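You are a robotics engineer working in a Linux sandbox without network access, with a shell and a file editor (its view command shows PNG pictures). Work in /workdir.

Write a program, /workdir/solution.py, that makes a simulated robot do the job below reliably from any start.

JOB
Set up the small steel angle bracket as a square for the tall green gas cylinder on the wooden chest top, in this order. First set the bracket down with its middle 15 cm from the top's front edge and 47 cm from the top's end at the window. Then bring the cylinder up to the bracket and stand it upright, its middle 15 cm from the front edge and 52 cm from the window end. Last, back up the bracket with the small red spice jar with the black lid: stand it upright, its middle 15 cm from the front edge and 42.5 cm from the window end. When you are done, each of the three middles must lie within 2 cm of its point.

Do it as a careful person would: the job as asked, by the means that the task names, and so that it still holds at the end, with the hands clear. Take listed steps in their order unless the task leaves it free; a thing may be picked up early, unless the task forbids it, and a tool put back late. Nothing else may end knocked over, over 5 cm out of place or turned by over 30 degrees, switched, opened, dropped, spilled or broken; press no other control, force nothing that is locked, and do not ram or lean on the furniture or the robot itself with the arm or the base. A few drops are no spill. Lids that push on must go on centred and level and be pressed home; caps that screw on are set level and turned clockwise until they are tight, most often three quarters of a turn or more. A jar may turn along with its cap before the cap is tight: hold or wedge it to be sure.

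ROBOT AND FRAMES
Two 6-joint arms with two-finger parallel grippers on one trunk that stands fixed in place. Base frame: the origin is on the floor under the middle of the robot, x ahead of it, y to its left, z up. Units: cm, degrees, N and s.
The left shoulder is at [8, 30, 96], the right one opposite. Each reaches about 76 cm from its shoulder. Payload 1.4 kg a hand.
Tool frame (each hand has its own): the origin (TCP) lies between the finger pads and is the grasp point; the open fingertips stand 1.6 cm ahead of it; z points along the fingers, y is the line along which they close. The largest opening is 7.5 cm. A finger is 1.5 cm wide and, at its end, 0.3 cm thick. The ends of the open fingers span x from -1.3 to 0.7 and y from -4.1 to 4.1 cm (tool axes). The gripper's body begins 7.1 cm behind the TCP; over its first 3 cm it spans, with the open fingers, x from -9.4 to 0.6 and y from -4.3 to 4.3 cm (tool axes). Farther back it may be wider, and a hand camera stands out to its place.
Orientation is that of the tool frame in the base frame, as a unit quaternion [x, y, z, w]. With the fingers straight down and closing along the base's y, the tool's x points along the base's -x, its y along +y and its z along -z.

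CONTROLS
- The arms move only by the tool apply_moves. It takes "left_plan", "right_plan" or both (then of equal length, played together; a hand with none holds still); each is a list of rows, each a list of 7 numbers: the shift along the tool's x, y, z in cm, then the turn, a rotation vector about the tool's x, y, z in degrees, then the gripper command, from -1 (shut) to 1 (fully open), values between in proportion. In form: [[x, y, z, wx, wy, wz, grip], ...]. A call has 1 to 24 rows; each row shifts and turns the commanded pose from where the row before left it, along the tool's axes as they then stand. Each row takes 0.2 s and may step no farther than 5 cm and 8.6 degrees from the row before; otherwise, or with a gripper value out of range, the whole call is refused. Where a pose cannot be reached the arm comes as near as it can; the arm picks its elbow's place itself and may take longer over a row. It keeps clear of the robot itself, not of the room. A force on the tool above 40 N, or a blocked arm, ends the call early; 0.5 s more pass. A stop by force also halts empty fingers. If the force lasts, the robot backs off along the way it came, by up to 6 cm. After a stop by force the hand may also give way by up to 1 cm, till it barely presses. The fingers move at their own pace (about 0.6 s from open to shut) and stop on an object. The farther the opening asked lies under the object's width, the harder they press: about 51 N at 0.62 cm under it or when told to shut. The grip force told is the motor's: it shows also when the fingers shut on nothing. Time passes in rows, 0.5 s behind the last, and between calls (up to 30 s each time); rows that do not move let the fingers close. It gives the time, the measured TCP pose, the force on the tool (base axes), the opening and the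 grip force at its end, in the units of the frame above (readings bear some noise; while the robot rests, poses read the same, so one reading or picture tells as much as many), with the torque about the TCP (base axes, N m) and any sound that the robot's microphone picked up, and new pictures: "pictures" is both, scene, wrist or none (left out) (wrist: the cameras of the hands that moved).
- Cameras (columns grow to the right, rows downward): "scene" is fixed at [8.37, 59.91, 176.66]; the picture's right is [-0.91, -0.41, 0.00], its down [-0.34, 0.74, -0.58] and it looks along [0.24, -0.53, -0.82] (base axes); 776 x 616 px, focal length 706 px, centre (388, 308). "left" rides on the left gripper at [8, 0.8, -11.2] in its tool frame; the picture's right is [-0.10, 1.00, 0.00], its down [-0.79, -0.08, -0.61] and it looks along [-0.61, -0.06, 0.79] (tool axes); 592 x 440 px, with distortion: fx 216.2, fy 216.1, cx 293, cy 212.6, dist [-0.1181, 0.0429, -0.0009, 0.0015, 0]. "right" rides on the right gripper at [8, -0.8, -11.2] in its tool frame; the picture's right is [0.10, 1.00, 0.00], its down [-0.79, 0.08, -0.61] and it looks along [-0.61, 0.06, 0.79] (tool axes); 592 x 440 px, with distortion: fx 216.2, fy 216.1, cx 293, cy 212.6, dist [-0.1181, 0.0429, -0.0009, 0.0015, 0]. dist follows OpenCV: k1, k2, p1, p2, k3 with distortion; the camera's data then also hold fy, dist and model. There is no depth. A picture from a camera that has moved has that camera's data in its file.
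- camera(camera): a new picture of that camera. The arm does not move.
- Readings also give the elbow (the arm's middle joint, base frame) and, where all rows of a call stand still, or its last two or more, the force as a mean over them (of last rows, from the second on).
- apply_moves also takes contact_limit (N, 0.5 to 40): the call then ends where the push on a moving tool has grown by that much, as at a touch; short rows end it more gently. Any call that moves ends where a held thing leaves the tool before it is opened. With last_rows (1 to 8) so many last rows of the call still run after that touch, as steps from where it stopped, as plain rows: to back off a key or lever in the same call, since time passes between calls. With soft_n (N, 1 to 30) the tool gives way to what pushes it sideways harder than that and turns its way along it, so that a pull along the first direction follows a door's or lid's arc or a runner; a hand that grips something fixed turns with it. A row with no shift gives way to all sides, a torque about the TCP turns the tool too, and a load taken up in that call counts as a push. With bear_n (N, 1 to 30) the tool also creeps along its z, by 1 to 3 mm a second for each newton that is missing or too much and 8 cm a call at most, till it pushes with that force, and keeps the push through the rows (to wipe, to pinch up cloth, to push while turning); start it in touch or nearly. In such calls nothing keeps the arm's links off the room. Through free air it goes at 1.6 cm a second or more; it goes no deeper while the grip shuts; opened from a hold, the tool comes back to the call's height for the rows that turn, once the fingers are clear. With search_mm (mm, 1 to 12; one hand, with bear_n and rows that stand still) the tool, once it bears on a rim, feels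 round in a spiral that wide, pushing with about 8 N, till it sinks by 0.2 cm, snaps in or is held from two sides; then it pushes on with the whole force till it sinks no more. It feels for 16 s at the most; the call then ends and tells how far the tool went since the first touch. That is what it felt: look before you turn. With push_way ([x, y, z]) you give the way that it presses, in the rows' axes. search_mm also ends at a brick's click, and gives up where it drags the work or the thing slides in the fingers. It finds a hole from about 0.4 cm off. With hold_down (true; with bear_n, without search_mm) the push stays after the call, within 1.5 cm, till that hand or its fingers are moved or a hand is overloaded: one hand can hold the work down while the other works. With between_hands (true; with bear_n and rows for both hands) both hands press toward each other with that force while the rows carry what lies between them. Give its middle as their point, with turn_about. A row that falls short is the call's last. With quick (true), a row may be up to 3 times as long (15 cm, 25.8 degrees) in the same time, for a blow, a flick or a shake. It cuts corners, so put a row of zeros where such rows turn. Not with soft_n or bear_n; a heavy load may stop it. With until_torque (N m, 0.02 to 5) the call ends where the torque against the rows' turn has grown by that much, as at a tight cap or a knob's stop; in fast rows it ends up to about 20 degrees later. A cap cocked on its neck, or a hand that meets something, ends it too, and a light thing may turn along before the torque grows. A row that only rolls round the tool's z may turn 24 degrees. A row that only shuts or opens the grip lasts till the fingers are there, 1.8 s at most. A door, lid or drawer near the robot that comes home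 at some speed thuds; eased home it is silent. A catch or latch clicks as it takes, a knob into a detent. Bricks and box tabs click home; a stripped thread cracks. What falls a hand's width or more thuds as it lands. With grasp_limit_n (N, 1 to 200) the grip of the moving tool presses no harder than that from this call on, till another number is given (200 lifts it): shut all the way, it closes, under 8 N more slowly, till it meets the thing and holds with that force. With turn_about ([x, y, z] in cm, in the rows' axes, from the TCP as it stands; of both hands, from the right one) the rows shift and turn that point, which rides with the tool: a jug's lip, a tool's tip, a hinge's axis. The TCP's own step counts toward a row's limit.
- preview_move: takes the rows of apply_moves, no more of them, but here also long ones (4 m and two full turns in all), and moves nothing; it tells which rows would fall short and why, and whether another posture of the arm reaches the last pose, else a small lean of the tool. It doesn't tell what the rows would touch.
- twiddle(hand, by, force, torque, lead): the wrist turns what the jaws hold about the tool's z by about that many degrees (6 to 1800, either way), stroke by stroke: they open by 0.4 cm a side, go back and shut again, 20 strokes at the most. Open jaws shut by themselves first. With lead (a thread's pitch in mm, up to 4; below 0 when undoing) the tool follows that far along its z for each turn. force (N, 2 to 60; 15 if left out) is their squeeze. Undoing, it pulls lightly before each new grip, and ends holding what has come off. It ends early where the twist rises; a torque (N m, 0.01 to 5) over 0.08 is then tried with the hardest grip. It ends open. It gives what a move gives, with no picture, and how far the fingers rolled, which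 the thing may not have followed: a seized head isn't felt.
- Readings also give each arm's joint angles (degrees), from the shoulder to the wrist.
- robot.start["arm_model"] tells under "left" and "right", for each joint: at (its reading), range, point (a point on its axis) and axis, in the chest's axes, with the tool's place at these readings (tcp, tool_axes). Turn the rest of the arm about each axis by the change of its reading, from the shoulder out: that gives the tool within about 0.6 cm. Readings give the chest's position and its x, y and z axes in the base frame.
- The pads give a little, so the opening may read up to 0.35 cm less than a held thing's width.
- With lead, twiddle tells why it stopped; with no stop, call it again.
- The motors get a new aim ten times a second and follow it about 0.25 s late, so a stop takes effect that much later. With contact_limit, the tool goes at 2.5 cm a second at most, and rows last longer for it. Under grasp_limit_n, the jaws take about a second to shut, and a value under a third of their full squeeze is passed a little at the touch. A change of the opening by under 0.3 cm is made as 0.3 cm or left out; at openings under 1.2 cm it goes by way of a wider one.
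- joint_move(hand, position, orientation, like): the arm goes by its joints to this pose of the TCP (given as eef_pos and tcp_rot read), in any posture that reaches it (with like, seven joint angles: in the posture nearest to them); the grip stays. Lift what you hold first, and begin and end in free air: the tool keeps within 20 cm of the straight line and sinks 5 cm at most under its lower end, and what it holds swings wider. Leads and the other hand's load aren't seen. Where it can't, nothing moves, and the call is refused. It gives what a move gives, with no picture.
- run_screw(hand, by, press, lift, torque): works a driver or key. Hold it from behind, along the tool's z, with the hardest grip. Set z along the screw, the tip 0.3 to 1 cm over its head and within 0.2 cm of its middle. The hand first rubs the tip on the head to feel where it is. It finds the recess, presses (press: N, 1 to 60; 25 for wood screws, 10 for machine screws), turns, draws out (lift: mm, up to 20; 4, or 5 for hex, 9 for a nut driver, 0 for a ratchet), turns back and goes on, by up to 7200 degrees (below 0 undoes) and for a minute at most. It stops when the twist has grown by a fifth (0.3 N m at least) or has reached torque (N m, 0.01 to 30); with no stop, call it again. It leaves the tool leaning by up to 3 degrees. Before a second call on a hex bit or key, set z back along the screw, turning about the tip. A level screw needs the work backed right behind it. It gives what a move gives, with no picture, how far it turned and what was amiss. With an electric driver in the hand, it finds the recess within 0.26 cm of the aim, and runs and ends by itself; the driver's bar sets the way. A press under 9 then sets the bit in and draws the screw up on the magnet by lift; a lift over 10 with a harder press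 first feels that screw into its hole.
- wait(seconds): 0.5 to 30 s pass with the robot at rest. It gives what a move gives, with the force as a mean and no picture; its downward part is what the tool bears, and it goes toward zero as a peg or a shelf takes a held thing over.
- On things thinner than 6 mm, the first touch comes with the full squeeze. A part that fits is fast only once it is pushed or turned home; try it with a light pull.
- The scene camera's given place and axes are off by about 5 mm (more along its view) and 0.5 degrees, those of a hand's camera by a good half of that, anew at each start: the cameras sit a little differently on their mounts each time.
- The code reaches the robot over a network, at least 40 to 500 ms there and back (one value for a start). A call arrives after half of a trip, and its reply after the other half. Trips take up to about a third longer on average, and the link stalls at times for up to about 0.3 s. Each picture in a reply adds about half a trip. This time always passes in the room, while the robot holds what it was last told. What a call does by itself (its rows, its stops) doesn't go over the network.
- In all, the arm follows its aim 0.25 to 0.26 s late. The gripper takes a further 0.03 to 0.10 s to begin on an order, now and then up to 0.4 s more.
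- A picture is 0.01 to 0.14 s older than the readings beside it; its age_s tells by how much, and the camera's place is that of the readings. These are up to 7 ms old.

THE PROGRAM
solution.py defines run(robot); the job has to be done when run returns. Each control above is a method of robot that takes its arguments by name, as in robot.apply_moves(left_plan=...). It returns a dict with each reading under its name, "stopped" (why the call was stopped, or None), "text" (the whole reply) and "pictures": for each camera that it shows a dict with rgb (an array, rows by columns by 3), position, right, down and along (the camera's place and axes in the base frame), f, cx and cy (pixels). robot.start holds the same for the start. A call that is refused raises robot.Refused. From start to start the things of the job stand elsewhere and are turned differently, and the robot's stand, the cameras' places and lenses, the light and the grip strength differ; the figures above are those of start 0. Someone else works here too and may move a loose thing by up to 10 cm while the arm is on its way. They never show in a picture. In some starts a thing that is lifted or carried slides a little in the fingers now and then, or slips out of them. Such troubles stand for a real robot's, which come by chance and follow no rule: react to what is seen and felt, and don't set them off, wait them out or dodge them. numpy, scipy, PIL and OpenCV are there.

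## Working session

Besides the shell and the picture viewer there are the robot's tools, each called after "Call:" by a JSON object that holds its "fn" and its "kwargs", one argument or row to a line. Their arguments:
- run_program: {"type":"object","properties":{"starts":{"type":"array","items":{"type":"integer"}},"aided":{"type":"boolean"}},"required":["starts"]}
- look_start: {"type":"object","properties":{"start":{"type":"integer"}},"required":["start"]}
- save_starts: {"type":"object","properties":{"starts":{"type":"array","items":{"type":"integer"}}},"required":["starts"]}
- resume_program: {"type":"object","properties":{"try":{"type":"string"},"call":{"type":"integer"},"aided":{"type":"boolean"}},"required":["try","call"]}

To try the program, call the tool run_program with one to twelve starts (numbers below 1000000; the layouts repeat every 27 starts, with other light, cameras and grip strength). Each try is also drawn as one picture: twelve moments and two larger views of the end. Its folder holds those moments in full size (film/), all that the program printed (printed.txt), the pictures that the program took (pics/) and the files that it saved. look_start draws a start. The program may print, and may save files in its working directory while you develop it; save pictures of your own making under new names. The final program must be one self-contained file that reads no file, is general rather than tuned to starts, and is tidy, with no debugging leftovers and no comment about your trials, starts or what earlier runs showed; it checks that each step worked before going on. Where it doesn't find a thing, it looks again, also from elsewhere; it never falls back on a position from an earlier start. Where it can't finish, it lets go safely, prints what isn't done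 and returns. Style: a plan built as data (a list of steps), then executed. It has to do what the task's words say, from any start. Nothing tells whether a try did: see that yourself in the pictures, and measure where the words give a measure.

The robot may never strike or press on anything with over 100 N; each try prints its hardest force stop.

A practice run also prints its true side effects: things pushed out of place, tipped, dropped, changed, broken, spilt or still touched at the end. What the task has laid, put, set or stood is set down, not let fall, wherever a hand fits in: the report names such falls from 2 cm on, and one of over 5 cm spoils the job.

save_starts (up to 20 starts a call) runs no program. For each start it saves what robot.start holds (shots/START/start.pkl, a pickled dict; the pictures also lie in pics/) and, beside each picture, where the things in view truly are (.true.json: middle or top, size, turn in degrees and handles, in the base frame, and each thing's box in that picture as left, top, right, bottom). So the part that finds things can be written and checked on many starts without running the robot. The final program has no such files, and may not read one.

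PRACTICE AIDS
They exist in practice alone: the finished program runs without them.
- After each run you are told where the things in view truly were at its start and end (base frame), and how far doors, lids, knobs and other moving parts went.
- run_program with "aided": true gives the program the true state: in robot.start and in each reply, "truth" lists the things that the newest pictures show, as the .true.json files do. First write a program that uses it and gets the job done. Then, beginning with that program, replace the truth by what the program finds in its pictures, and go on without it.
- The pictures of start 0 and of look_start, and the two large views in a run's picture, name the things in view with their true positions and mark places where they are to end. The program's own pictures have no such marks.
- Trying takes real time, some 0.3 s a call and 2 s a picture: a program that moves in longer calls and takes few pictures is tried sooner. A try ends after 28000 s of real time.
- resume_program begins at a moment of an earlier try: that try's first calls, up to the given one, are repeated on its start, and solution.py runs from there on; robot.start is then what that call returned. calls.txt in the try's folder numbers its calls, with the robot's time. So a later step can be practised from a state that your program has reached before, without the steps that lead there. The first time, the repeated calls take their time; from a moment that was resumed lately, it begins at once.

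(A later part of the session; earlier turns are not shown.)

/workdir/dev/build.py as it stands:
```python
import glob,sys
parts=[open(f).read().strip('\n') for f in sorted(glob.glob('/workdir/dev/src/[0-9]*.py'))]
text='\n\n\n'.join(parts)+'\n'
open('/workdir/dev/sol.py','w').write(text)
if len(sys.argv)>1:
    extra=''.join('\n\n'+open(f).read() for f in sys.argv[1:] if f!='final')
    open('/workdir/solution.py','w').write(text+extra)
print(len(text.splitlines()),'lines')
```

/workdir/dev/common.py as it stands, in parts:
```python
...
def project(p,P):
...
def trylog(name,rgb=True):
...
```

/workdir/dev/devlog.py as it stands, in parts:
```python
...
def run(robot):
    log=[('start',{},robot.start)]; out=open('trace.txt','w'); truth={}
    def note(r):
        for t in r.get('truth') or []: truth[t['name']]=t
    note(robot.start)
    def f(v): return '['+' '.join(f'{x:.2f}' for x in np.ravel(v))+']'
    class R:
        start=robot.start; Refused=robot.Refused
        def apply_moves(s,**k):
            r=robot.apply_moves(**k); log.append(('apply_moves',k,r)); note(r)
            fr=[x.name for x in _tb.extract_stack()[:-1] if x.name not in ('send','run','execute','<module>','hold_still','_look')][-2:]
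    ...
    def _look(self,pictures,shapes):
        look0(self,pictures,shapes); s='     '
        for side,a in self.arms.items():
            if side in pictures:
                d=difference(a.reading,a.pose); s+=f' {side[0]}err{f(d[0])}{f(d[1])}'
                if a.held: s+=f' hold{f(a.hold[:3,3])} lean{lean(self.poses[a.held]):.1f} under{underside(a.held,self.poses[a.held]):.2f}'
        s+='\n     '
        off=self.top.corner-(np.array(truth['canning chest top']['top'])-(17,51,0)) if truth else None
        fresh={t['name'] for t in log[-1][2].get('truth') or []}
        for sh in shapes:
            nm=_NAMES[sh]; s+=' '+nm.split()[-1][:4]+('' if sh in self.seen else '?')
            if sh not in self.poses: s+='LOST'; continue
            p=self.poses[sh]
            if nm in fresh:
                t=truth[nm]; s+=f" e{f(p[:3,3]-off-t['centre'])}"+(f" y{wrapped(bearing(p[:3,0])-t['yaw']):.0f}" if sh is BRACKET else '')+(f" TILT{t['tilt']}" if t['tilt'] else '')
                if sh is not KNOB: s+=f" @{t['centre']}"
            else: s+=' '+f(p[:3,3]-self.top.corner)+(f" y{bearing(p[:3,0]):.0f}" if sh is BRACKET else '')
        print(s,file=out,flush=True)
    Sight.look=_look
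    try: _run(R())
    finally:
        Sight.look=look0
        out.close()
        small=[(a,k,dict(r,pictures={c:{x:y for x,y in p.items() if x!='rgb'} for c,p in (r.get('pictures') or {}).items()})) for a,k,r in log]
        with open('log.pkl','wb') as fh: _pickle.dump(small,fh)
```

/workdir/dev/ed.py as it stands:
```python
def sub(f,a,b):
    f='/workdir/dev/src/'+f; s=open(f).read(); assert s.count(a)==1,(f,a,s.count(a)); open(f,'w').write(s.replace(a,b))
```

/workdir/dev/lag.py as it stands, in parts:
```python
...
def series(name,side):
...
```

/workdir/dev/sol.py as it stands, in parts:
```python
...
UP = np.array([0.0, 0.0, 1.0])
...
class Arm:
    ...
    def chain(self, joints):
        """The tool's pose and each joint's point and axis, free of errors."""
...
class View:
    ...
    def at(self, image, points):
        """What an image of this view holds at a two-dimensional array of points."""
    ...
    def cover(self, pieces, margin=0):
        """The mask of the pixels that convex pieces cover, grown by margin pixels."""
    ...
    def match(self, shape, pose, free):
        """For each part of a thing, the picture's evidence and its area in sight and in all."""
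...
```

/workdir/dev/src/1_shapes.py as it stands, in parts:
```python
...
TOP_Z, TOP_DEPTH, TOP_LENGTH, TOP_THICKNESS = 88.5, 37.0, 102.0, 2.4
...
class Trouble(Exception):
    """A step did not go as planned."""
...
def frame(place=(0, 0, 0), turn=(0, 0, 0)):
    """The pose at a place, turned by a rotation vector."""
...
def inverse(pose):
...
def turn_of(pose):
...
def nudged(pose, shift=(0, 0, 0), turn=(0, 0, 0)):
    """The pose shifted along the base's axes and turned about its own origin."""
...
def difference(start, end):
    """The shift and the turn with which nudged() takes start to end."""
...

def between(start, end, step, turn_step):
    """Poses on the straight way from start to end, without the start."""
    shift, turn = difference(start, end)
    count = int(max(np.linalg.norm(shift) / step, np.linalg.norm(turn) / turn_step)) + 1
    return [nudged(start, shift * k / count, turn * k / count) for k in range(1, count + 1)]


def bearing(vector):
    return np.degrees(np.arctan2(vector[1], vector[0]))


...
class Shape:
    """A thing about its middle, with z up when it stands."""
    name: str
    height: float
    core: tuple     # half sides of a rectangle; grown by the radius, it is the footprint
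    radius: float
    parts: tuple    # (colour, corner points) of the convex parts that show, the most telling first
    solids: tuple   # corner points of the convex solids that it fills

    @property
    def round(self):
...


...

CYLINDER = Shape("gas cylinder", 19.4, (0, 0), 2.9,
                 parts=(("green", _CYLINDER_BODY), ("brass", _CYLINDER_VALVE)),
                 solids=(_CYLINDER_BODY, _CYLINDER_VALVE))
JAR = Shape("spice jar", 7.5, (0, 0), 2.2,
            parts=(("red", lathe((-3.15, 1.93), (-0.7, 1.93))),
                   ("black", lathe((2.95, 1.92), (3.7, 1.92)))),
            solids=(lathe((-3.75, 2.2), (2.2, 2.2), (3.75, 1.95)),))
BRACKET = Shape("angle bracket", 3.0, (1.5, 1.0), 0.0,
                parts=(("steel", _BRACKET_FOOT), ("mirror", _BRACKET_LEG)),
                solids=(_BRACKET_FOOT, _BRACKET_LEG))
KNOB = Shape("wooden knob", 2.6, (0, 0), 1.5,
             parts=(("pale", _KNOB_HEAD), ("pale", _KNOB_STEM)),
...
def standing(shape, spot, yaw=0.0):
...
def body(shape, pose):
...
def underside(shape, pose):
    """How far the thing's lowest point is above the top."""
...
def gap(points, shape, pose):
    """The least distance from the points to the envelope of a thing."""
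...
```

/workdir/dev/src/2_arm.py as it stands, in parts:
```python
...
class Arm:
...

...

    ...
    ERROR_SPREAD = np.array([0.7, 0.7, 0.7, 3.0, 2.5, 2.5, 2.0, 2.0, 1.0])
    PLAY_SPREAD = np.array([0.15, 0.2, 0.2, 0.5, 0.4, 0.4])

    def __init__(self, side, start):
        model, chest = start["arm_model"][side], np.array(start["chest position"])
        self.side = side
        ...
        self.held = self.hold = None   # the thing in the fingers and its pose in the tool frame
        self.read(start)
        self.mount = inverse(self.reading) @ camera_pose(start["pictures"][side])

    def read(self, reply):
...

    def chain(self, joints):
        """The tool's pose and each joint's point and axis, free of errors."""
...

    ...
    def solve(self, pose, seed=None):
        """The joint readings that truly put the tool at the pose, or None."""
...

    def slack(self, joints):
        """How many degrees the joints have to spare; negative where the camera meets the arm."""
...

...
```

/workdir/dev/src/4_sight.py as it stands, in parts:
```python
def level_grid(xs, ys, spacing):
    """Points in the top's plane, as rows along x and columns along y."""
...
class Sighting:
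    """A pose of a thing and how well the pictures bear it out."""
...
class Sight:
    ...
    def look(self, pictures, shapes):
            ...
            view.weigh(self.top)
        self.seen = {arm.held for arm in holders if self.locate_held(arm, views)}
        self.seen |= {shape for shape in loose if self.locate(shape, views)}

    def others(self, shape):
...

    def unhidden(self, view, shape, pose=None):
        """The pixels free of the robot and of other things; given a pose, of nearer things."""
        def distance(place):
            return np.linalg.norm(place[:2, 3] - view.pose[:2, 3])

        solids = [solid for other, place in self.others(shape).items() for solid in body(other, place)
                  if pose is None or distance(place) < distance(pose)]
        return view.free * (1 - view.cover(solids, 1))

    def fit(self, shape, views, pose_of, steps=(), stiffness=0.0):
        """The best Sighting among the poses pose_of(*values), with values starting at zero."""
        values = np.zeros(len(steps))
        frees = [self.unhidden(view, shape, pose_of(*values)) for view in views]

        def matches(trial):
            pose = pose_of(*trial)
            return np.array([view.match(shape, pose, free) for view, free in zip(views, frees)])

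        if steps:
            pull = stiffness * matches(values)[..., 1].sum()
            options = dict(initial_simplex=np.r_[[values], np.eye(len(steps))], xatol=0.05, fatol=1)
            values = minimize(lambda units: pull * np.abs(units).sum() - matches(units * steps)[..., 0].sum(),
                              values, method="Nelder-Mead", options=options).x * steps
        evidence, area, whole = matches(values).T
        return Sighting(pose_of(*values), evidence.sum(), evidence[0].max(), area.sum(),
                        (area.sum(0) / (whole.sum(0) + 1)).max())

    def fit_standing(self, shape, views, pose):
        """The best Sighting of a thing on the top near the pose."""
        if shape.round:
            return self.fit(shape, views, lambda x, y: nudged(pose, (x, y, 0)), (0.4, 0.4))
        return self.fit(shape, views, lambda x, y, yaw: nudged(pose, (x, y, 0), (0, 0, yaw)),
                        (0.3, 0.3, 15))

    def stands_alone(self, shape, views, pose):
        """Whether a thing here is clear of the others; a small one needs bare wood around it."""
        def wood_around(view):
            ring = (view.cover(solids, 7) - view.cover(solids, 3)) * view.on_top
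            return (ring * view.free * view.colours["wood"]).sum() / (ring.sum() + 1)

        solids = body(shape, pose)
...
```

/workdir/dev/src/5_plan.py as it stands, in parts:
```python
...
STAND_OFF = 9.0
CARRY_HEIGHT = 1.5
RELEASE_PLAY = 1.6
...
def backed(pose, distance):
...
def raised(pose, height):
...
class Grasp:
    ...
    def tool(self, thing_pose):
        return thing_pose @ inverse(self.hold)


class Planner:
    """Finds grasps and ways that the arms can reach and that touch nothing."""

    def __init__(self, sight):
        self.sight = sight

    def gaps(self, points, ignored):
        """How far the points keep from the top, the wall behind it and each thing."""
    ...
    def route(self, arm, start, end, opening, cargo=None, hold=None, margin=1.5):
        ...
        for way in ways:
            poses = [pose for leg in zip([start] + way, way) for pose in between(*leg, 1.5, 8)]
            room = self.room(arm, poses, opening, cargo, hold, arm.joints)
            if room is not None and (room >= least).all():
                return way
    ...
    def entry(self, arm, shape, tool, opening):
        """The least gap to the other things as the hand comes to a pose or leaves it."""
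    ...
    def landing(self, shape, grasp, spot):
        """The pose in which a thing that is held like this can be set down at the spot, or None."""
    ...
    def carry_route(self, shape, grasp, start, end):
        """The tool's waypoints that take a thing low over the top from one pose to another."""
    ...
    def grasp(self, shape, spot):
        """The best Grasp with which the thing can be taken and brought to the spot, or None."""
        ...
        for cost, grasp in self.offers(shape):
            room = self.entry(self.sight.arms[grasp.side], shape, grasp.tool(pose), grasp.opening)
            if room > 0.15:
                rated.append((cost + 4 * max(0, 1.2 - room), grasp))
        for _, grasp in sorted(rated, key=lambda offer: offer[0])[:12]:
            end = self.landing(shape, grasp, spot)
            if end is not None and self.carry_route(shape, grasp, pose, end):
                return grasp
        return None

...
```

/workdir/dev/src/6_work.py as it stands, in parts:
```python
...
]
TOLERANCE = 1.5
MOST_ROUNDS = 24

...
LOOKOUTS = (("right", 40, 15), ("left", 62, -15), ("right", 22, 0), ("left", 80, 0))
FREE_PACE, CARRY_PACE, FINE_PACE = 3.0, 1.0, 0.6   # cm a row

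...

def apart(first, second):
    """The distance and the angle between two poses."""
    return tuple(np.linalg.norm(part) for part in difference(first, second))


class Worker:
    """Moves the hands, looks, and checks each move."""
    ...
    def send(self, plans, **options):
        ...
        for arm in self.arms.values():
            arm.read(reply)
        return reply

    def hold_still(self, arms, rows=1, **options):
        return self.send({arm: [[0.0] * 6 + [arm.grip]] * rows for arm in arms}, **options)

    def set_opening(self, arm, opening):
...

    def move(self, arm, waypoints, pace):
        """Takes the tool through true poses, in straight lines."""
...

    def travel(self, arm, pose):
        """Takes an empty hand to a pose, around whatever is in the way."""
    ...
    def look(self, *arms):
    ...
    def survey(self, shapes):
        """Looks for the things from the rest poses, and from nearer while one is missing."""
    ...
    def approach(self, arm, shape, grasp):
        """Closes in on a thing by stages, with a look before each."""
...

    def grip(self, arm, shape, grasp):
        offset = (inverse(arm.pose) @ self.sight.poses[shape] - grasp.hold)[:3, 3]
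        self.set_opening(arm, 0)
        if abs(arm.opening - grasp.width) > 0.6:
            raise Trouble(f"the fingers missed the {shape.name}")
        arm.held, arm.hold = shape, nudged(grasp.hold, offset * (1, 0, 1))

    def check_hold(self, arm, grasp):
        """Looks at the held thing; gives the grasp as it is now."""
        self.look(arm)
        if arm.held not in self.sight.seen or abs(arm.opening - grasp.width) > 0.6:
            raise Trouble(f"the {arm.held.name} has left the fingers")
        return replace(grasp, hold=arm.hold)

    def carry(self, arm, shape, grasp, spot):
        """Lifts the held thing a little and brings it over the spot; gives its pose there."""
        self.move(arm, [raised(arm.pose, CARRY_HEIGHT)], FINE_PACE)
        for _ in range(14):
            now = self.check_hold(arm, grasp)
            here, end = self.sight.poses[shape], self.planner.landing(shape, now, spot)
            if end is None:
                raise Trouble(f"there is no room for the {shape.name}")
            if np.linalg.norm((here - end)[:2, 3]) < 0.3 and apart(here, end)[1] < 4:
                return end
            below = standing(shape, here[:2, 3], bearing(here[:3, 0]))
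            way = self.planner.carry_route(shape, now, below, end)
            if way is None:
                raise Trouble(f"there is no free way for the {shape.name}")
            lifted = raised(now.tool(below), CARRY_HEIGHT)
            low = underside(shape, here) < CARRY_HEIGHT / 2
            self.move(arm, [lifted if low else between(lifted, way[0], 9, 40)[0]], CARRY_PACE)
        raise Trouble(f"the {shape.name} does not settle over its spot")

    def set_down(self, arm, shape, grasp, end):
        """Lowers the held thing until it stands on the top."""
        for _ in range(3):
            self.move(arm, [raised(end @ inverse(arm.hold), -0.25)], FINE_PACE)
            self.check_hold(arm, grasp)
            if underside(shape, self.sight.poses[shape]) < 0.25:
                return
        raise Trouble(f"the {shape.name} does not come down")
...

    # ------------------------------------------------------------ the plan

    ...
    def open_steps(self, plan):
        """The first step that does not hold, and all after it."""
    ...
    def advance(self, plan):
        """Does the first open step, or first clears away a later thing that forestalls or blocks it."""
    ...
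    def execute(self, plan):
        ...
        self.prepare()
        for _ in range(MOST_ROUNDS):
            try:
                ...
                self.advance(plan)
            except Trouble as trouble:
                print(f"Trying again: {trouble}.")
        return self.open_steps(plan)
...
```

```bash
cd /workdir/runs; cat 009_start3/printed.txt | cut -c1-200
```

```text
start [51.94, 12.28, 101.76] 5.7 [20.4, 6.5, 0.0, 111.1, -1.9, 88.0, 0.1]
lift 8 dt2.2 p [51.86, 12.35, 102.27] lag [ 1.56 -0.68  5.79] 6.03 [-3.72 -9.56  0.14] 10.3 F [-4.5, 1.0, -8.8] T [-0.03, -0.19, -0.01] 
up 3 dt1.2 p [51.97, 12.26, 103.11] lag [ 1.45 -0.59  5.95] 6.15 [-3.94 -9.69  0.01] 10.5 F [-3.3, 0.6, -8.8] T [-0.04, -0.14, -0.05] 
down 1 dt0.8 p [51.98, 12.21, 103.13] lag [ 1.44 -0.54  5.83] 6.03 [-3.85 -9.7   0.07] 10.4 F [-3.7, 1.8, -9.2] T [-0.03, -0.17, -0.05] 
down 1 dt0.8 p [51.98, 12.19, 103.12] lag [ 1.44 -0.52  5.74] 5.94 [-3.85 -9.7   0.07] 10.4 F [-1.4, 1.3, -8.0] T [-0.04, -0.1, -0.02] 
down 1 dt0.8 p [51.98, 12.19, 103.12] lag [ 1.44 -0.52  5.64] 5.84 [-3.85 -9.7   0.07] 10.4 F [-0.3, 0.8, -7.6] T [-0.02, -0.11, -0.06] 
down 1 dt0.8 p [51.99, 12.22, 103.1] lag [ 1.43 -0.55  5.56] 5.77 [-3.82 -9.7   0.23] 10.4 F [0.8, -0.7, -5.7] T [0.01, -0.01, -0.03] 
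down 1 dt0.8 p [52.01, 12.28, 103.1] lag [ 1.41 -0.61  5.46] 5.67 [-3.85 -9.7   0.07] 10.4 F [1.7, -0.8, -3.9] T [0.0, 0.01, -0.03] 
down 1 dt1.3 p [51.36, 12.47, 101.73] lag [ 2.06 -0.8   6.73] 7.08 [ -4.77 -12.24   0.13] 13.1 F [-1.4, 0.7, -2.1] T [0.06, 0.1, 0.03] stopped in row 1 (left hand): the arm was blocked; the commanded 
relift 8 dt2.2 p [50.21, 12.9, 104.31] lag [ 1.15 -0.43  2.42] 2.71 [-1.39 -4.46 -0.1 ] 4.7 F [-5.0, 2.4, -9.5] T [-0.16, -0.19, -0.04] 
up 2 dt1.0 p [50.23, 12.89, 104.35] lag [ 1.13 -0.42  2.58] 2.85 [-1.39 -4.46 -0.1 ] 4.7 F [-4.9, 2.1, -8.8] T [-0.14, -0.19, -0.04] 
up 2 dt1.0 p [50.21, 12.89, 104.61] lag [ 1.15 -0.42  2.52] 2.80 [-1.39 -4.46 -0.1 ] 4.7 F [-9.0, 4.3, -11.7] T [-0.14, -0.23, -0.06] 
up 2 dt1.0 p [50.24, 12.89, 104.76] lag [ 1.12 -0.42  2.57] 2.83 [-1.41 -4.56 -0.09] 4.8 F [-1.9, -0.4, -8.7] T [-0.1, -0.15, -0.02] 
down 2 dt1.1 p [50.24, 12.89, 104.75] lag [ 1.12 -0.42  2.38] 2.66 [-1.41 -4.56 -0.09] 4.8 F [-3.2, 1.6, -7.3] T [-0.11, -0.11, -0.02] 
down 2 dt1.0 p [50.24, 12.89, 104.75] lag [ 1.12 -0.42  2.18] 2.49 [-1.41 -4.56 -0.09] 4.8 F [0.4, 0.0, -5.3] T [-0.07, -0.06, -0.01] 
down 2 dt1.0 p [50.25, 12.88, 104.59] lag [ 1.11 -0.41  2.14] 2.45 [-1.44 -4.71 -0.1 ] 4.9 F [2.4, 0.0, -4.0] T [-0.09, -0.07, -0.03] 
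up 3 dt1.2 p [50.25, 12.87, 104.58] lag [ 1.11 -0.4   2.45] 2.72 [-1.44 -4.71 -0.1 ] 4.9 F [-3.0, 1.2, -7.7] T [-0.09, -0.11, -0.03] 
up 3 dt1.2 p [50.19, 12.89, 104.63] lag [ 1.17 -0.42  2.7 ] 2.97 [-1.56 -4.79 -0.14] 5.0 F [-3.9, 1.8, -9.1] T [-0.1, -0.15, -0.04] 
down 4 dt1.4 p [50.19, 12.86, 104.62] lag [ 1.17 -0.39  2.41] 2.71 [-1.61 -4.78 -0.04] 5.0 F [-1.2, 1.2, -6.6] T [-0.08, -0.07, -0.04] 
down 4 dt1.4 p [50.26, 12.83, 104.64] lag [ 1.1  -0.36  2.09] 2.39 [-1.39 -4.46 -0.1 ] 4.7 F [3.0, -0.2, -1.9] T [-0.07, -0.02, -0.06] 
up 12 dt3.2 p [50.27, 12.87, 104.64] lag [ 1.09 -0.4   2.39] 2.66 [-1.47 -4.6  -0.26] 4.8 F [-0.8, 0.4, -7.0] T [-0.11, -0.1, -0.03] 
down 20 dt4.6 p [50.34, 12.83, 104.5] lag [ 1.02 -0.36  2.03] 2.30 [-1.39 -4.46 -0.1 ] 4.7 F [1.8, 0.1, -3.7] T [-0.08, -0.07, -0.05] 
up 20 dt4.6 p [50.31, 12.87, 104.47] lag [ 1.05 -0.4   2.56] 2.80 [-1.51 -4.54 -0.14] 4.8 F [-2.8, 1.0, -7.5] T [-0.11, -0.14, 0.03] 
down 20 dt4.6 p [50.27, 12.85, 103.14] lag [ 1.09 -0.38  2.39] 2.65 [-1.56 -4.79 -0.14] 5.0 F [1.9, -0.4, -3.9] T [-0.07, -0.08, -0.01] 
up 20 dt4.6 p [50.26, 12.89, 104.44] lag [ 1.1  -0.42  2.59] 2.85 [-1.59 -4.68 -0.05] 4.9 F [-4.5, 1.9, -9.8] T [-0.07, -0.17, -0.03] 
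down 10 dt2.6 p [50.23, 12.83, 101.64] lag [ 1.13 -0.36  2.39] 2.67 [-1.64 -4.93 -0.04] 5.2 F [-0.2, 0.5, -4.7] T [-0.08, -0.1, -0.03] 
down 10 dt2.6 p [50.93, 12.6, 101.66] lag [ 0.43 -0.13  0.37] 0.58 [-0.35 -1.57 -0.05] 1.6 F [3.5, -0.5, 0.9] T [0.04, 0.22, -0.01] 
down 10 dt2.6 p [51.86, 12.34, 101.61] lag [-0.5   0.13 -1.58] 1.66 [ 1.02  2.28 -0.31] 2.5 F [1.2, -0.6, 3.7] T [0.06, 0.22, 0.01] 
```

```bash
cd /workdir/dev; cat montage.py; python - <<'E'
from common import *
L=trylog('007_start3')
ims=[]
for i in (13,16,18,20):
    p=L[i][2]['pictures']
    a=p['right']['rgb'][130:330,190:400]; a=cv2.resize(a,None,fx=2,fy=2,interpolation=cv2.INTER_CUBIC)
    t=[t for t in L[i][2]['truth'] if t['name']=='angle bracket'][0]
    u,v=project(p['scene'],t['centre']).astype(int)
    b=cv2.resize(p['scene']['rgb'][v-40:v+40,u-42:u+42],None,fx=5,fy=5,interpolation=cv2.INTER_CUBIC)
    ims.append(np.vstack([a,b]))
cv2.imwrite('/tmp/m2.png',np.hstack(ims)[...,::-1])
E
```

```text
import sys, cv2, numpy as np
def montage(files, cols, scale, out, labels=None):
    ims=[]
    for i,f in enumerate(files):
        im=cv2.imread(f) if isinstance(f,str) else f
        im=cv2.resize(im,None,fx=scale,fy=scale,interpolation=cv2.INTER_AREA if scale<1 else cv2.INTER_CUBIC)
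        if labels: cv2.putText(im,str(labels[i]),(5,20),0,0.6,(0,255,255),2)
        ims.append(im)
    h=max(i.shape[0] for i in ims); w=max(i.shape[1] for i in ims)
    rows=(len(ims)+cols-1)//cols
    M=np.zeros((rows*h,cols*w,3),np.uint8)
    for i,im in enumerate(ims): M[i//cols*h:i//cols*h+im.shape[0], i%cols*w:i%cols*w+im.shape[1]]=im
    cv2.imwrite(out,M)
```

View /tmp/m2.png

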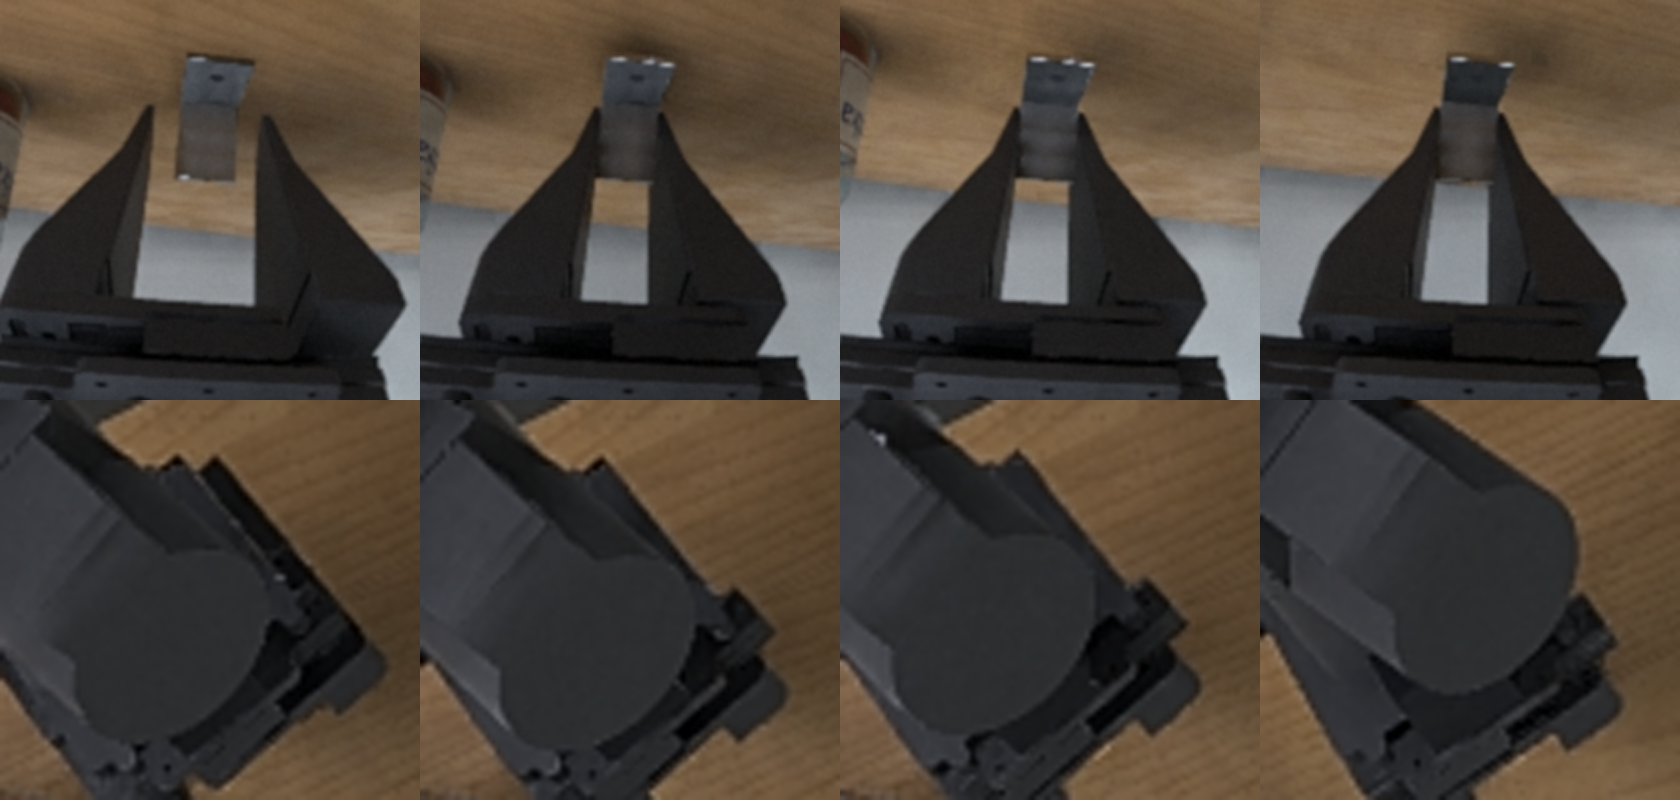

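```bash
cd /workdir/dev; python build.py; python - <<'E'
from lag import *
K=np.array([80,80,80,10,10,10])*100*np.pi/180
def tq(arm,q,hold):
    tool,pts,ax=arm.chain(q); c=(tool@np.r_[hold,1])[:3]
    return np.sum(np.cross(c-pts,UP)*ax,1)/K
S,arm=series('007_start0','left')
print(arm.limits)
for s in S:
    if 43<=s['i']<=53 and not s['still']: print(s['i'],s['lag'],tq(arm,s['q'],[1.8,0,0.83])*5.4, np.sign(s['dqc']))
S,arm=series('007_start0','right')
for s in S:
    if 71<=s['i']<=80 and not s['still']: print(s['i'],s['lag'],tq(arm,s['q'],[1.27,0,0.96])*1.0, np.sign(s['dqc']))
print('friction')
for nm in ('007_start0','007_start3'):
  for side in ('left','right'):
    S,arm=series(nm,side)
    R=[[] for _ in range(6)]
    for s in S:
        if s['g']<5 and not s['still'] and np.abs(s['dq']).max()<25:
            for j in range(6):
                if abs(s['dq'][j])>0.6: R[j].append(s['lag'][j]*np.sign(s['dq'][j]))
    print(nm,side,[f"{np.mean(r):.2f}±{np.std(r):.2f}({len(r)})" for r in R if r])
E
```

```text
1163 lines
[[-148.  173.]
 [ -88.  118.]
 [   2.  175.]
 [ -88.   88.]
 [   2.  178.]
 [-118.  118.]]
43 [-0.09 -2.38 -1.51 -6.42  0.11 -0.12] [ 0.   -1.48 -1.62 -5.25 -0.11  0.05] [-1. -1.  1. -1. -1.  1.]
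45 [ 0.19 -1.37 -2.85 -6.63  0.07 -0.43] [ 0.   -1.66 -1.63 -5.37 -0.06  0.03] [ 1.  1. -1. -1.  1. -1.]
47 [-0.03 -1.66 -2.81 -5.81 -0.03 -0.36] [ 0.   -1.92 -1.65 -5.49 -0.1   0.02] [ 1.  1. -1.  1. -1. -1.]
49 [ 0.25 -1.73 -1.72 -6.88  0.32  0.34] [ 0.   -1.92 -1.65 -5.44 -0.13  0.04] [ 1.  1.  1. -1.  1.  1.]
51 [ 0.07 -1.72 -1.59 -6.21 -0.21  0.38] [ 0.   -1.92 -1.65 -5.42 -0.12  0.05] [-1.  1.  1.  1. -1.  1.]
53 [ 0.02 -1.39 -1.5  -6.18  0.    0.36] [ 0.   -1.92 -1.63 -5.37 -0.15  0.06] [-1.  1.  1. -1. -1. -1.]
71 [-0.   -0.75 -0.96  0.07 -0.1  -0.09] [ 0.   -0.27 -0.28 -0.88 -0.02  0.01] [-1. -1. -1.  1. -1. -1.]
73 [ 0.09 -0.95 -0.53 -0.5   0.15  0.04] [ 0.   -0.27 -0.28 -0.9  -0.02  0.01] [ 1. -1.  1.  1.  1.  1.]
75 [ 0.32 -0.03 -0.45 -0.91  0.15 -0.04] [ 0.   -0.3  -0.29 -0.92 -0.01  0.01] [ 1.  1. -1. -1.  1.  1.]
77 [ 0.23  0.19 -0.59 -0.59  0.04 -0.08] [ 0.   -0.32 -0.29 -0.91 -0.02  0.01] [ 1.  1. -1.  1. -1. -1.]
79 [ 0.08  0.47  0.08 -1.19 -0.2   0.01] [ 0.   -0.33 -0.28 -0.91 -0.02  0.01] [-1.  1.  1. -1. -1.  1.]
friction
007_start0 left ['0.57±0.09(4)', '0.71±0.23(4)', '0.45±0.15(4)']
007_start0 right ['0.13±0.15(4)', '0.52±0.16(7)', '0.35±0.28(7)', '0.33±0.10(7)', '0.17±0.17(4)', '0.23±0.15(5)']
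007_start3 left ['0.47±0.00(1)', '0.81±0.53(45)', '0.34±0.93(45)', '0.16±0.51(44)', '0.27±0.21(13)', '0.46±0.15(17)']
007_start3 right ['0.23±0.08(4)', '0.39±0.24(7)', '0.45±0.24(5)', '0.60±0.20(7)', '0.39±0.09(3)', '0.36±0.12(3)']
```

```bash
cd /workdir/dev; python - <<'E'
from ed import sub
sub('1_shapes.py','''def bearing(vector):''','''def through(start, waypoints, step, turn_step):
    return [pose for leg in zip([start] + waypoints, waypoints) for pose in between(*leg, step, turn_step)]


def bearing(vector):''')
sub('1_shapes.py','''    height: float
    core''','''    height: float
    weight: float
    core''')
sub('1_shapes.py','"gas cylinder", 19.4, (0','"gas cylinder", 19.4, 6.4, (0')
sub('1_shapes.py','"spice jar", 7.5, (0','"spice jar", 7.5, 0.8, (0')
sub('1_shapes.py','"angle bracket", 3.0, (1.5','"angle bracket", 3.0, 0.15, (1.5')
sub('1_shapes.py','"wooden knob", 2.6, (0','"wooden knob", 2.6, 0.1, (0')

sub('2_arm.py','''    PLAY_SPREAD = np.array([0.15, 0.2, 0.2, 0.5, 0.4, 0.4])
''','''    PLAY_SPREAD = np.array([0.15, 0.2, 0.2, 0.5, 0.4, 0.4])
    STIFFNESS = np.array([140, 140, 140, 17.5, 17.5, 17.5])   # N cm for a degree
    FRICTION = np.array([0.2, 0.5, 0.55, 0.35, 0.25, 0.3])    # degrees of command that it swallows
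''')
sub('2_arm.py','''        self.read(start)
''','''        self.read(start)
        self.reset_command()
''')
sub('2_arm.py','''    def chain(self, joints):''','''    def reset_command(self):
        self.command = self.joints               # the joint angles last commanded
        self.load, self.bias = 0.0, np.zeros(6)  # the weight and the other lag that they make up for

    def chain(self, joints):''')
sub('2_arm.py','''    def slack(self, joints):''','''    def sag(self, joints):
        """How far the load bends the soft joints."""
        tool, points, axes = self.chain(joints)
        middle = (tool @ self.hold if self.held else tool)[:3, 3]
        return np.sum(np.cross(middle - points, UP * self.load) * axes, 1) / self.STIFFNESS

    def commands(self, poses):
        """The joint commands that lead the tool through true poses despite sag and friction."""
        lag = self.command - self.joints - self.sag(self.joints) - self.bias
        friction = np.clip(lag, -self.FRICTION, self.FRICTION)
        self.bias = self.bias + lag - friction
        joints, commands = self.joints, []
        for pose in poses:
            before, joints = joints, self.solve(pose, joints)
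            if joints is None:
                raise Trouble(f"the {self.side} hand cannot reach its aim")
            friction = np.clip(friction + 5 * (joints - before), -self.FRICTION, self.FRICTION)
            commands.append(joints + self.sag(joints) + self.bias + friction)
        return commands

    def bear(self, load):
        """The joint commands with which the arm takes up or gives off a load where it is."""
        self.load, self.bias = load, np.zeros(6)
        return list(np.linspace(self.command, self.joints + self.sag(self.joints), 5)[1:])

    def slack(self, joints):''')
sub('5_plan.py','''            poses = [pose for leg in zip([start] + way, way) for pose in between(*leg, 1.5, 8)]
            room = self.room(arm, poses, opening, cargo, hold, arm.joints)
''','''            room = self.room(arm, through(start, way, 1.5, 8), opening, cargo, hold, arm.joints)
''')
s=open('src/6_work.py').read()
a=s.index('    def move(self, arm, waypoints, pace):'); b=s.index('    def travel(')
s=s[:a]+'''    def follow(self, arm, commands):
        """Sends joint commands as rows of tool steps."""
        self.resting.discard(arm)
        for first in range(0, len(commands), 24):
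            part = commands[first:first + 24]
            poses = [arm.chain(joints)[0] for joints in [arm.command, *part]]
            steps = [inverse(before) @ after for before, after in zip(poses, poses[1:])]
            rows = [[*step[:3, 3].tolist(), *turn_of(step).tolist(), arm.grip] for step in steps]
            stopped = self.send({arm: rows})["stopped"]
            if stopped:
                raise Trouble(f"the {arm.side} hand was stopped: {stopped}")
            arm.command = part[-1]

    def move(self, arm, waypoints, pace):
        """Takes the tool through true poses, in straight lines."""
        self.follow(arm, arm.commands(through(arm.pose, waypoints, pace, 2 * pace)))

'''+s[b:]
open('src/6_work.py','w').write(s)
sub('6_work.py','''            arm.read(reply)
        return reply''','''            arm.read(reply)
        if reply["stopped"]:
            for arm in plans:
                arm.reset_command()
        return reply''')
sub('6_work.py','FREE_PACE, CARRY_PACE, FINE_PACE = 3.0, 1.0, 0.6','FREE_PACE, CARRY_PACE, FINE_PACE = 2.5, 1.0, 0.6')
E
cat > ex5.py <<'E'
def run(robot):
    for side in ('left','right'):
        for g in (-1,-1,0,-1,1):
            r=robot.apply_moves(**{side+'_plan':[[0]*6+[g]]*4}); print(side,g,r[side+'_width'],r[side+'_grasp_force'])
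E
python build.py ex5.py
```

```text
1202 lines
```

Call:
{"fn": "run_program", "kwargs": {
  "starts": [0,3],
  "aided": true
}}

```text
start 0: the program ran to its end; ended at 17 s after 10 calls; force stops 0; side effects: none; picture: runs/010_start0/film.png
truly, at the start (base frame, cm): angle bracket middle [42.0, -10.2, 90.0], turned 90.0 degrees; canning chest top top [50.0, 0.0, 88.5], turned -90.0 degrees; soda gas cylinder middle [44.1, 12.8, 98.2], turned -96.0 degrees; paprika jar middle [44.7, -17.5, 92.2], turned -19.0 degrees; spare wooden knob middle [43.0, 29.8, 89.8], turned 90.0 degrees; right canning chest top drawer middle [43.3, -25.0, 69.3], slid to 0.0 (shut 0.0, open 17.5); left canning chest top drawer middle [43.3, 25.0, 69.3], slid to 0.0 (shut 0.0, open 17.5)
truly, at the end (base frame, cm): angle bracket middle [42.0, -10.2, 90.0], turned 90.0 degrees; canning chest top top [50.0, 0.0, 88.5], turned -90.0 degrees; soda gas cylinder middle [44.1, 12.8, 98.2], turned -96.0 degrees; paprika jar middle [44.7, -17.5, 92.2], turned -19.0 degrees; spare wooden knob middle [43.0, 29.8, 89.8], turned 90.0 degrees; right canning chest top drawer middle [43.3, -25.0, 69.3], slid to 0.0 (shut 0.0, open 17.5); left canning chest top drawer middle [43.3, 25.0, 69.3], slid to 0.0 (shut 0.0, open 17.5)
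truly, parts that move: right canning chest top drawer slides from 0 (shut) to 175 (open) mm: 0 at the start, 0 to 0 on the way, 0 at the end; left canning chest top drawer slides from 0 (shut) to 175 (open) mm: 0 at the start, 0 to 0 on the way, 0 at the end
left -1 0.0 35.2
left -1 0.0 35.4
left 0 3.8 0.0
left -1 0.0 39.5
left 1 7.46 0.0
right -1 0.0 34.9
right -1 0.0 34.3
right 0 3.8 0.0
right -1 0.0 38.9
right 1 7.48 0.1

start 3: the program ran to its end; ended at 17 s after 10 calls; force stops 0; side effects: none; picture: runs/010_start3/film.png
truly, at the start (base frame, cm): angle bracket middle [45.5, -14.6, 90.0], turned -167.0 degrees; canning chest top top [55.0, 0.0, 88.5], turned -90.0 degrees; soda gas cylinder middle [52.0, 12.9, 98.2], turned 9.0 degrees; paprika jar middle [49.3, -22.6, 92.2], turned 179.0 degrees; spare wooden knob middle [48.0, 29.6, 89.8], turned 90.0 degrees; right canning chest top drawer middle [48.3, -25.0, 69.3], slid to 0.0 (shut 0.0, open 17.5); left canning chest top drawer middle [48.3, 25.0, 69.3], slid to 0.0 (shut 0.0, open 17.5)
truly, at the end (base frame, cm): angle bracket middle [45.5, -14.6, 90.0], turned -167.0 degrees; canning chest top top [55.0, 0.0, 88.5], turned -90.0 degrees; soda gas cylinder middle [52.0, 12.9, 98.2], turned 9.0 degrees; paprika jar middle [49.3, -22.6, 92.2], turned 179.0 degrees; spare wooden knob middle [48.0, 29.6, 89.8], turned 90.0 degrees; right canning chest top drawer middle [48.3, -25.0, 69.3], slid to 0.0 (shut 0.0, open 17.5); left canning chest top drawer middle [48.3, 25.0, 69.3], slid to 0.0 (shut 0.0, open 17.5)
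truly, parts that move: right canning chest top drawer slides from 0 (shut) to 175 (open) mm: 0 at the start, 0 to 0 on the way, 0 at the end; left canning chest top drawer slides from 0 (shut) to 175 (open) mm: 0 at the start, 0 to 0 on the way, 0 at the end
left -1 0.0 38.3
left -1 0.0 38.4
left 0 3.8 0.1
left -1 0.0 38.2
left 1 7.5 0.0
right -1 0.0 38.5
right -1 0.0 38.7
right 0 3.8 0.0
right -1 0.0 39.0
right 1 7.5 0.0
```

```bash
cd /workdir/dev; python - <<'E'
from ed import sub
# ---- sight
s=open('src/4_sight.py').read()
a=s.index('    def unhidden(')
s=s[:a]+'''    def unhidden(self, view, shape, pose=None):
        """The pixels free of the robot and of other things; given a pose, of nearer things."""
        def distance(place):
            return np.linalg.norm(place[:2, 3] - view.pose[:2, 3])

        solids = [solid for other, place in self.others(shape).items() for solid in body(other, place)
                  if pose is None or distance(place) < distance(pose)]
        return view.free * (1 - view.cover(solids, 1))

    def fit(self, shape, views, pose_of, steps=(), known=True):
        """The best Sighting among the poses pose_of(*values), with values starting at zero.

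        A known pose is given up only as far as the pictures clearly speak for another.
        """
        values = np.zeros(len(steps))
        frees = [self.unhidden(view, shape, pose_of(*values) if known else None) for view in views]

        def matches(trial):
            pose = pose_of(*trial)
            return np.array([view.match(shape, pose, free) for view, free in zip(views, frees)])

        if steps:
            pull = known * (6 + 0.5 * np.sqrt(matches(values)[..., 1].sum()))
            options = dict(initial_simplex=np.r_[[values], np.eye(len(steps))], xatol=0.05, fatol=1)
            values = minimize(lambda units: pull * np.linalg.norm(units) - matches(units * steps)[..., 0].sum(),
                              values, method="Nelder-Mead", options=options).x * steps
        evidence, area, whole = matches(values).T
        return Sighting(pose_of(*values), evidence.sum(), evidence[0].max(), area.sum(),
                        (area.sum(0) / (whole.sum(0) + 1)).max())

    def fit_standing(self, shape, views, pose, known):
        """The best Sighting of a thing on the top near the pose."""
        if shape.round:
            return self.fit(shape, views, lambda x, y: nudged(pose, (x, y, 0)), (0.4, 0.4), known)
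        return self.fit(shape, views, lambda x, y, yaw: nudged(pose, (x, y, 0), (0, 0, yaw)),
                        (0.3, 0.3, 15), known)

    def stands_alone(self, shape, views, pose):
        """Whether a thing here is clear of the others; a small one needs bare wood around it."""
        def wood_around(view):
            ring = (view.cover(solids, 7) - view.cover(solids, 3)) * view.on_top
            return (ring * view.free * view.colours["wood"]).sum() / (ring.sum() + 1)

        solids = body(shape, pose)
        points = np.vstack([*solids, pose[:3, 3]])
        return (all(gap(points, *other) > -0.5 for other in self.others(shape).items())
                and (shape in (CYLINDER, JAR) or max(map(wood_around, views)) > 0.7))

    def search(self, shape, views):
        """The good Sightings of a thing at the likeliest spots of the whole top."""
        x, y, _ = self.top.corner
        grid, heat = level_grid((x, x + TOP_DEPTH), (y, y + TOP_LENGTH), 0.25), 0
        for view, (colour, points) in itertools.product(views, shape.parts):
            image = view.evidence[colour] * self.unhidden(view, shape)
            height = points[:, 2].mean() + shape.height / 2
            size = int(4 * np.ptp(points[:, 1]))
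            heat = heat + cv2.blur(view.at(image + 0.6 * np.abs(image), grid + UP * height), (size, size))
        yaws = (0,) if shape.round else range(0, 360, 45)
        sightings = [self.fit_standing(shape, views, standing(shape, grid[spot], yaw), known=False)
                     for spot in peaks(heat, 3, 17) for yaw in yaws]
        return [sighting for sighting in sightings if sighting.good and sighting.telling > 15
                and self.stands_alone(shape, views, sighting.pose)]

    def locate(self, shape, views):
        """Finds a thing where it was, or else anywhere on the top; tells whether it is seen."""
        last, gone = self.poses.get(shape), True
        if last is not None:
            before = self.fit(shape, views, lambda: last)
            if not before.in_sight:
                return False
            near = self.fit_standing(shape, views, last, known=True)
            if near.good and apart(last, near.pose)[0] < 0.8:
                self.poses[shape] = near.pose
                return True
            gone = before.evidence < 0
        sightings = [sighting for sighting in self.search(shape, views)
                     if gone or apart(last, sighting.pose)[0] < 4]
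        if sightings:
            self.poses[shape] = max(sightings, key=lambda sighting: sighting.evidence).pose
        elif last is not None and before.refuted:
            del self.poses[shape]
        return bool(sightings)

    def locate_held(self, arm, views):
        """Measures how a thing has slid between the fingers, if it is large enough to tell."""
        tool, hold = arm.pose, arm.hold
        if arm.held.round:
            sighting = self.fit(arm.held, views, lambda x, z, turn: tool @ frame((x, 0, z), (0, turn, 0)) @ hold,
                                (0.3, 0.3, 2))
            if sighting.good:
                arm.hold = inverse(tool) @ sighting.pose
        self.poses[arm.held] = tool @ arm.hold
'''
open('src/4_sight.py','w').write(s)
sub('4_sight.py','''        self.seen = {arm.held for arm in holders if self.locate_held(arm, views)}
        self.seen |= {shape for shape in loose if self.locate(shape, views)}
''','''        for arm in holders:
            self.locate_held(arm, views)
        self.seen = {shape for shape in loose if self.locate(shape, views)}
''')
sub('6_work.py','''def apart(first, second):
    """The distance and the angle between two poses."""
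    return tuple(np.linalg.norm(part) for part in difference(first, second))


''','')
sub('1_shapes.py','''def between(start''','''def apart(first, second):
    """The distance and the angle between two poses."""
    return tuple(np.linalg.norm(part) for part in difference(first, second))


def between(start''')
# ---- plan
sub('5_plan.py','''        self.sight = sight
''','''        self.sight = sight
        self.tried = []   # the tool poses of the grasps chosen so far
''')
sub('5_plan.py','''            room = self.entry(self.sight.arms[grasp.side], shape, grasp.tool(pose), grasp.opening)
            if room > 0.15:
                rated.append((cost + 4 * max(0, 1.2 - room), grasp))
''','''            tool = grasp.tool(pose)
            room = self.entry(self.sight.arms[grasp.side], shape, tool, grasp.opening)
            repeats = sum(np.all(np.less(apart(tool, tried), (2, 8))) for tried in self.tried)
            if room > 0.15:
                rated.append((cost + 4 * max(0, 1.2 - room) + 2 * repeats, grasp))
''')
sub('5_plan.py','''                return grasp
''','''                self.tried.append(grasp.tool(pose))
                return grasp
''')
# ---- work
s=open('src/6_work.py').read()
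a=s.index('    def grip(self'); b=s.index('    # ------------------------------------------------------------ the plan')
s=s[:a]+'''    def grip(self, arm, shape, grasp):
        offset = (inverse(arm.pose) @ self.sight.poses[shape] - grasp.hold)[:3, 3]
        self.set_opening(arm, 0)
        if not grasp.fits(arm.opening):
            raise Trouble(f"the fingers missed the {shape.name}")
        arm.held, arm.hold = shape, nudged(grasp.hold, offset * (1, 0, 1))

    def check_hold(self, arm, grasp):
        """Looks at the held thing; gives the grasp as it is now."""
        self.look(arm)
        if not grasp.fits(arm.opening):
            raise Trouble(f"the {arm.held.name} has left the fingers")
        return replace(grasp, hold=arm.hold)

    def carry(self, arm, shape, grasp, spot):
        """Lifts the held thing a little and brings it over the spot; gives its pose there."""
        lifted = raised(arm.pose, CARRY_HEIGHT)
        self.follow(arm, arm.bear(shape.weight))
        self.move(arm, [lifted], FINE_PACE)
        for _ in range(14):
            now = self.check_hold(arm, grasp)
            here, end = self.sight.poses[shape], self.planner.landing(shape, now, spot)
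            if end is None:
                raise Trouble(f"there is no room for the {shape.name}")
            if np.linalg.norm((here - end)[:2, 3]) < 0.35 and apart(here, end)[1] < 4:
                return end
            below = standing(shape, here[:2, 3], bearing(here[:3, 0]))
            way = self.planner.carry_route(shape, now, below, end)
            if way is None:
                raise Trouble(f"there is no free way for the {shape.name}")
            lifted = raised(now.tool(below), CARRY_HEIGHT)
            low = underside(shape, here) < CARRY_HEIGHT / 2
            self.move(arm, [lifted if low else between(lifted, way[0], 9, 40)[0]], CARRY_PACE)
        raise Trouble(f"the {shape.name} does not settle over its spot")

    def set_down(self, arm, shape, grasp, end):
        """Lowers the held thing until it stands on the top."""
        for _ in range(3):
            self.move(arm, [raised(end @ inverse(arm.hold), -0.2)], FINE_PACE)
            self.check_hold(arm, grasp)
            if underside(shape, self.sight.poses[shape]) < 0.3:
                return
        raise Trouble(f"the {shape.name} does not come down")

    def let_go(self):
        """Opens the fingers that are at a thing, with the thing on the top, and draws them out."""
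        arm = self.engaged
        if arm is None:
            return
        if arm.held:
            shape, pose = arm.held, arm.pose @ arm.hold
            rest = standing(shape, pose[:2, 3], bearing(pose[:3, 0]))
            if arm.opening > 0.08 and underside(shape, pose) > 0.3:
                self.move(arm, [rest @ inverse(arm.hold)], FINE_PACE)
            self.follow(arm, arm.bear(0.0))
            self.sight.poses[shape], arm.held = rest, None
        if arm.grip == -1:
            self.set_opening(arm, arm.opening + RELEASE_PLAY)
        self.engaged = None
        self.move(arm, [backed(arm.pose, STAND_OFF)], CARRY_PACE)

    def bring(self, shape, spot, grasp):
        arm = self.arms[grasp.side]
        self.approach(arm, shape, grasp)
        self.grip(arm, shape, grasp)
        self.set_down(arm, shape, grasp, self.carry(arm, shape, grasp, spot))

'''+s[b:]
a=s.index('        for _ in range(MOST_ROUNDS):'); b=s.index('            except Trouble as trouble:\n                print(f"Trying')
s=s[:a]+'''        for count in range(MOST_MOVES + 3):
            try:
                self.let_go()
                self.survey([step.shape for step in plan])
                if not self.open_steps(plan) or count >= MOST_MOVES:
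                    break
                self.advance(plan)
'''+s[b:]
s=s.replace('MOST_ROUNDS = 24','MOST_MOVES = 12').replace('TOLERANCE = 1.5','TOLERANCE = 1.4')
open('src/6_work.py','w').write(s)
sub('5_plan.py','''        return thing_pose @ inverse(self.hold)
''','''        return thing_pose @ inverse(self.hold)

    def fits(self, opening):
        """Whether shut fingers with this opening hold the thing."""
        return abs(opening - self.width) < min(0.6, 0.6 * self.width)
''')
# devlog: record looks
s=open('devlog.py').read()
s=s.replace("        look0(self,pictures,shapes); s='     '\n","        looks.append(dict(call=len(log)-1,shapes=[x.name for x in shapes],held={k:(a.held.name,a.hold) for k,a in self.arms.items() if a.held},poses={k.name:v for k,v in self.poses.items()}))\n        look0(self,pictures,shapes); s='     '\n")
s=s.replace("truth={}\n","truth={}; looks=[]\n",1)
s=s.replace("        with open('log.pkl','wb') as fh: _pickle.dump(small,fh)","        with open('log.pkl','wb') as fh: _pickle.dump(small,fh)\n        with open('looks.pkl','wb') as fh: _pickle.dump(looks,fh)")
s=s.replace("+('' if sh in self.seen else '?')","+('' if sh in self.seen else '*' if any(a.held is sh for a in self.arms.values()) else '?')")
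open('devlog.py','w').write(s)
E
python build.py devlog.py
```

```text
1218 lines
```

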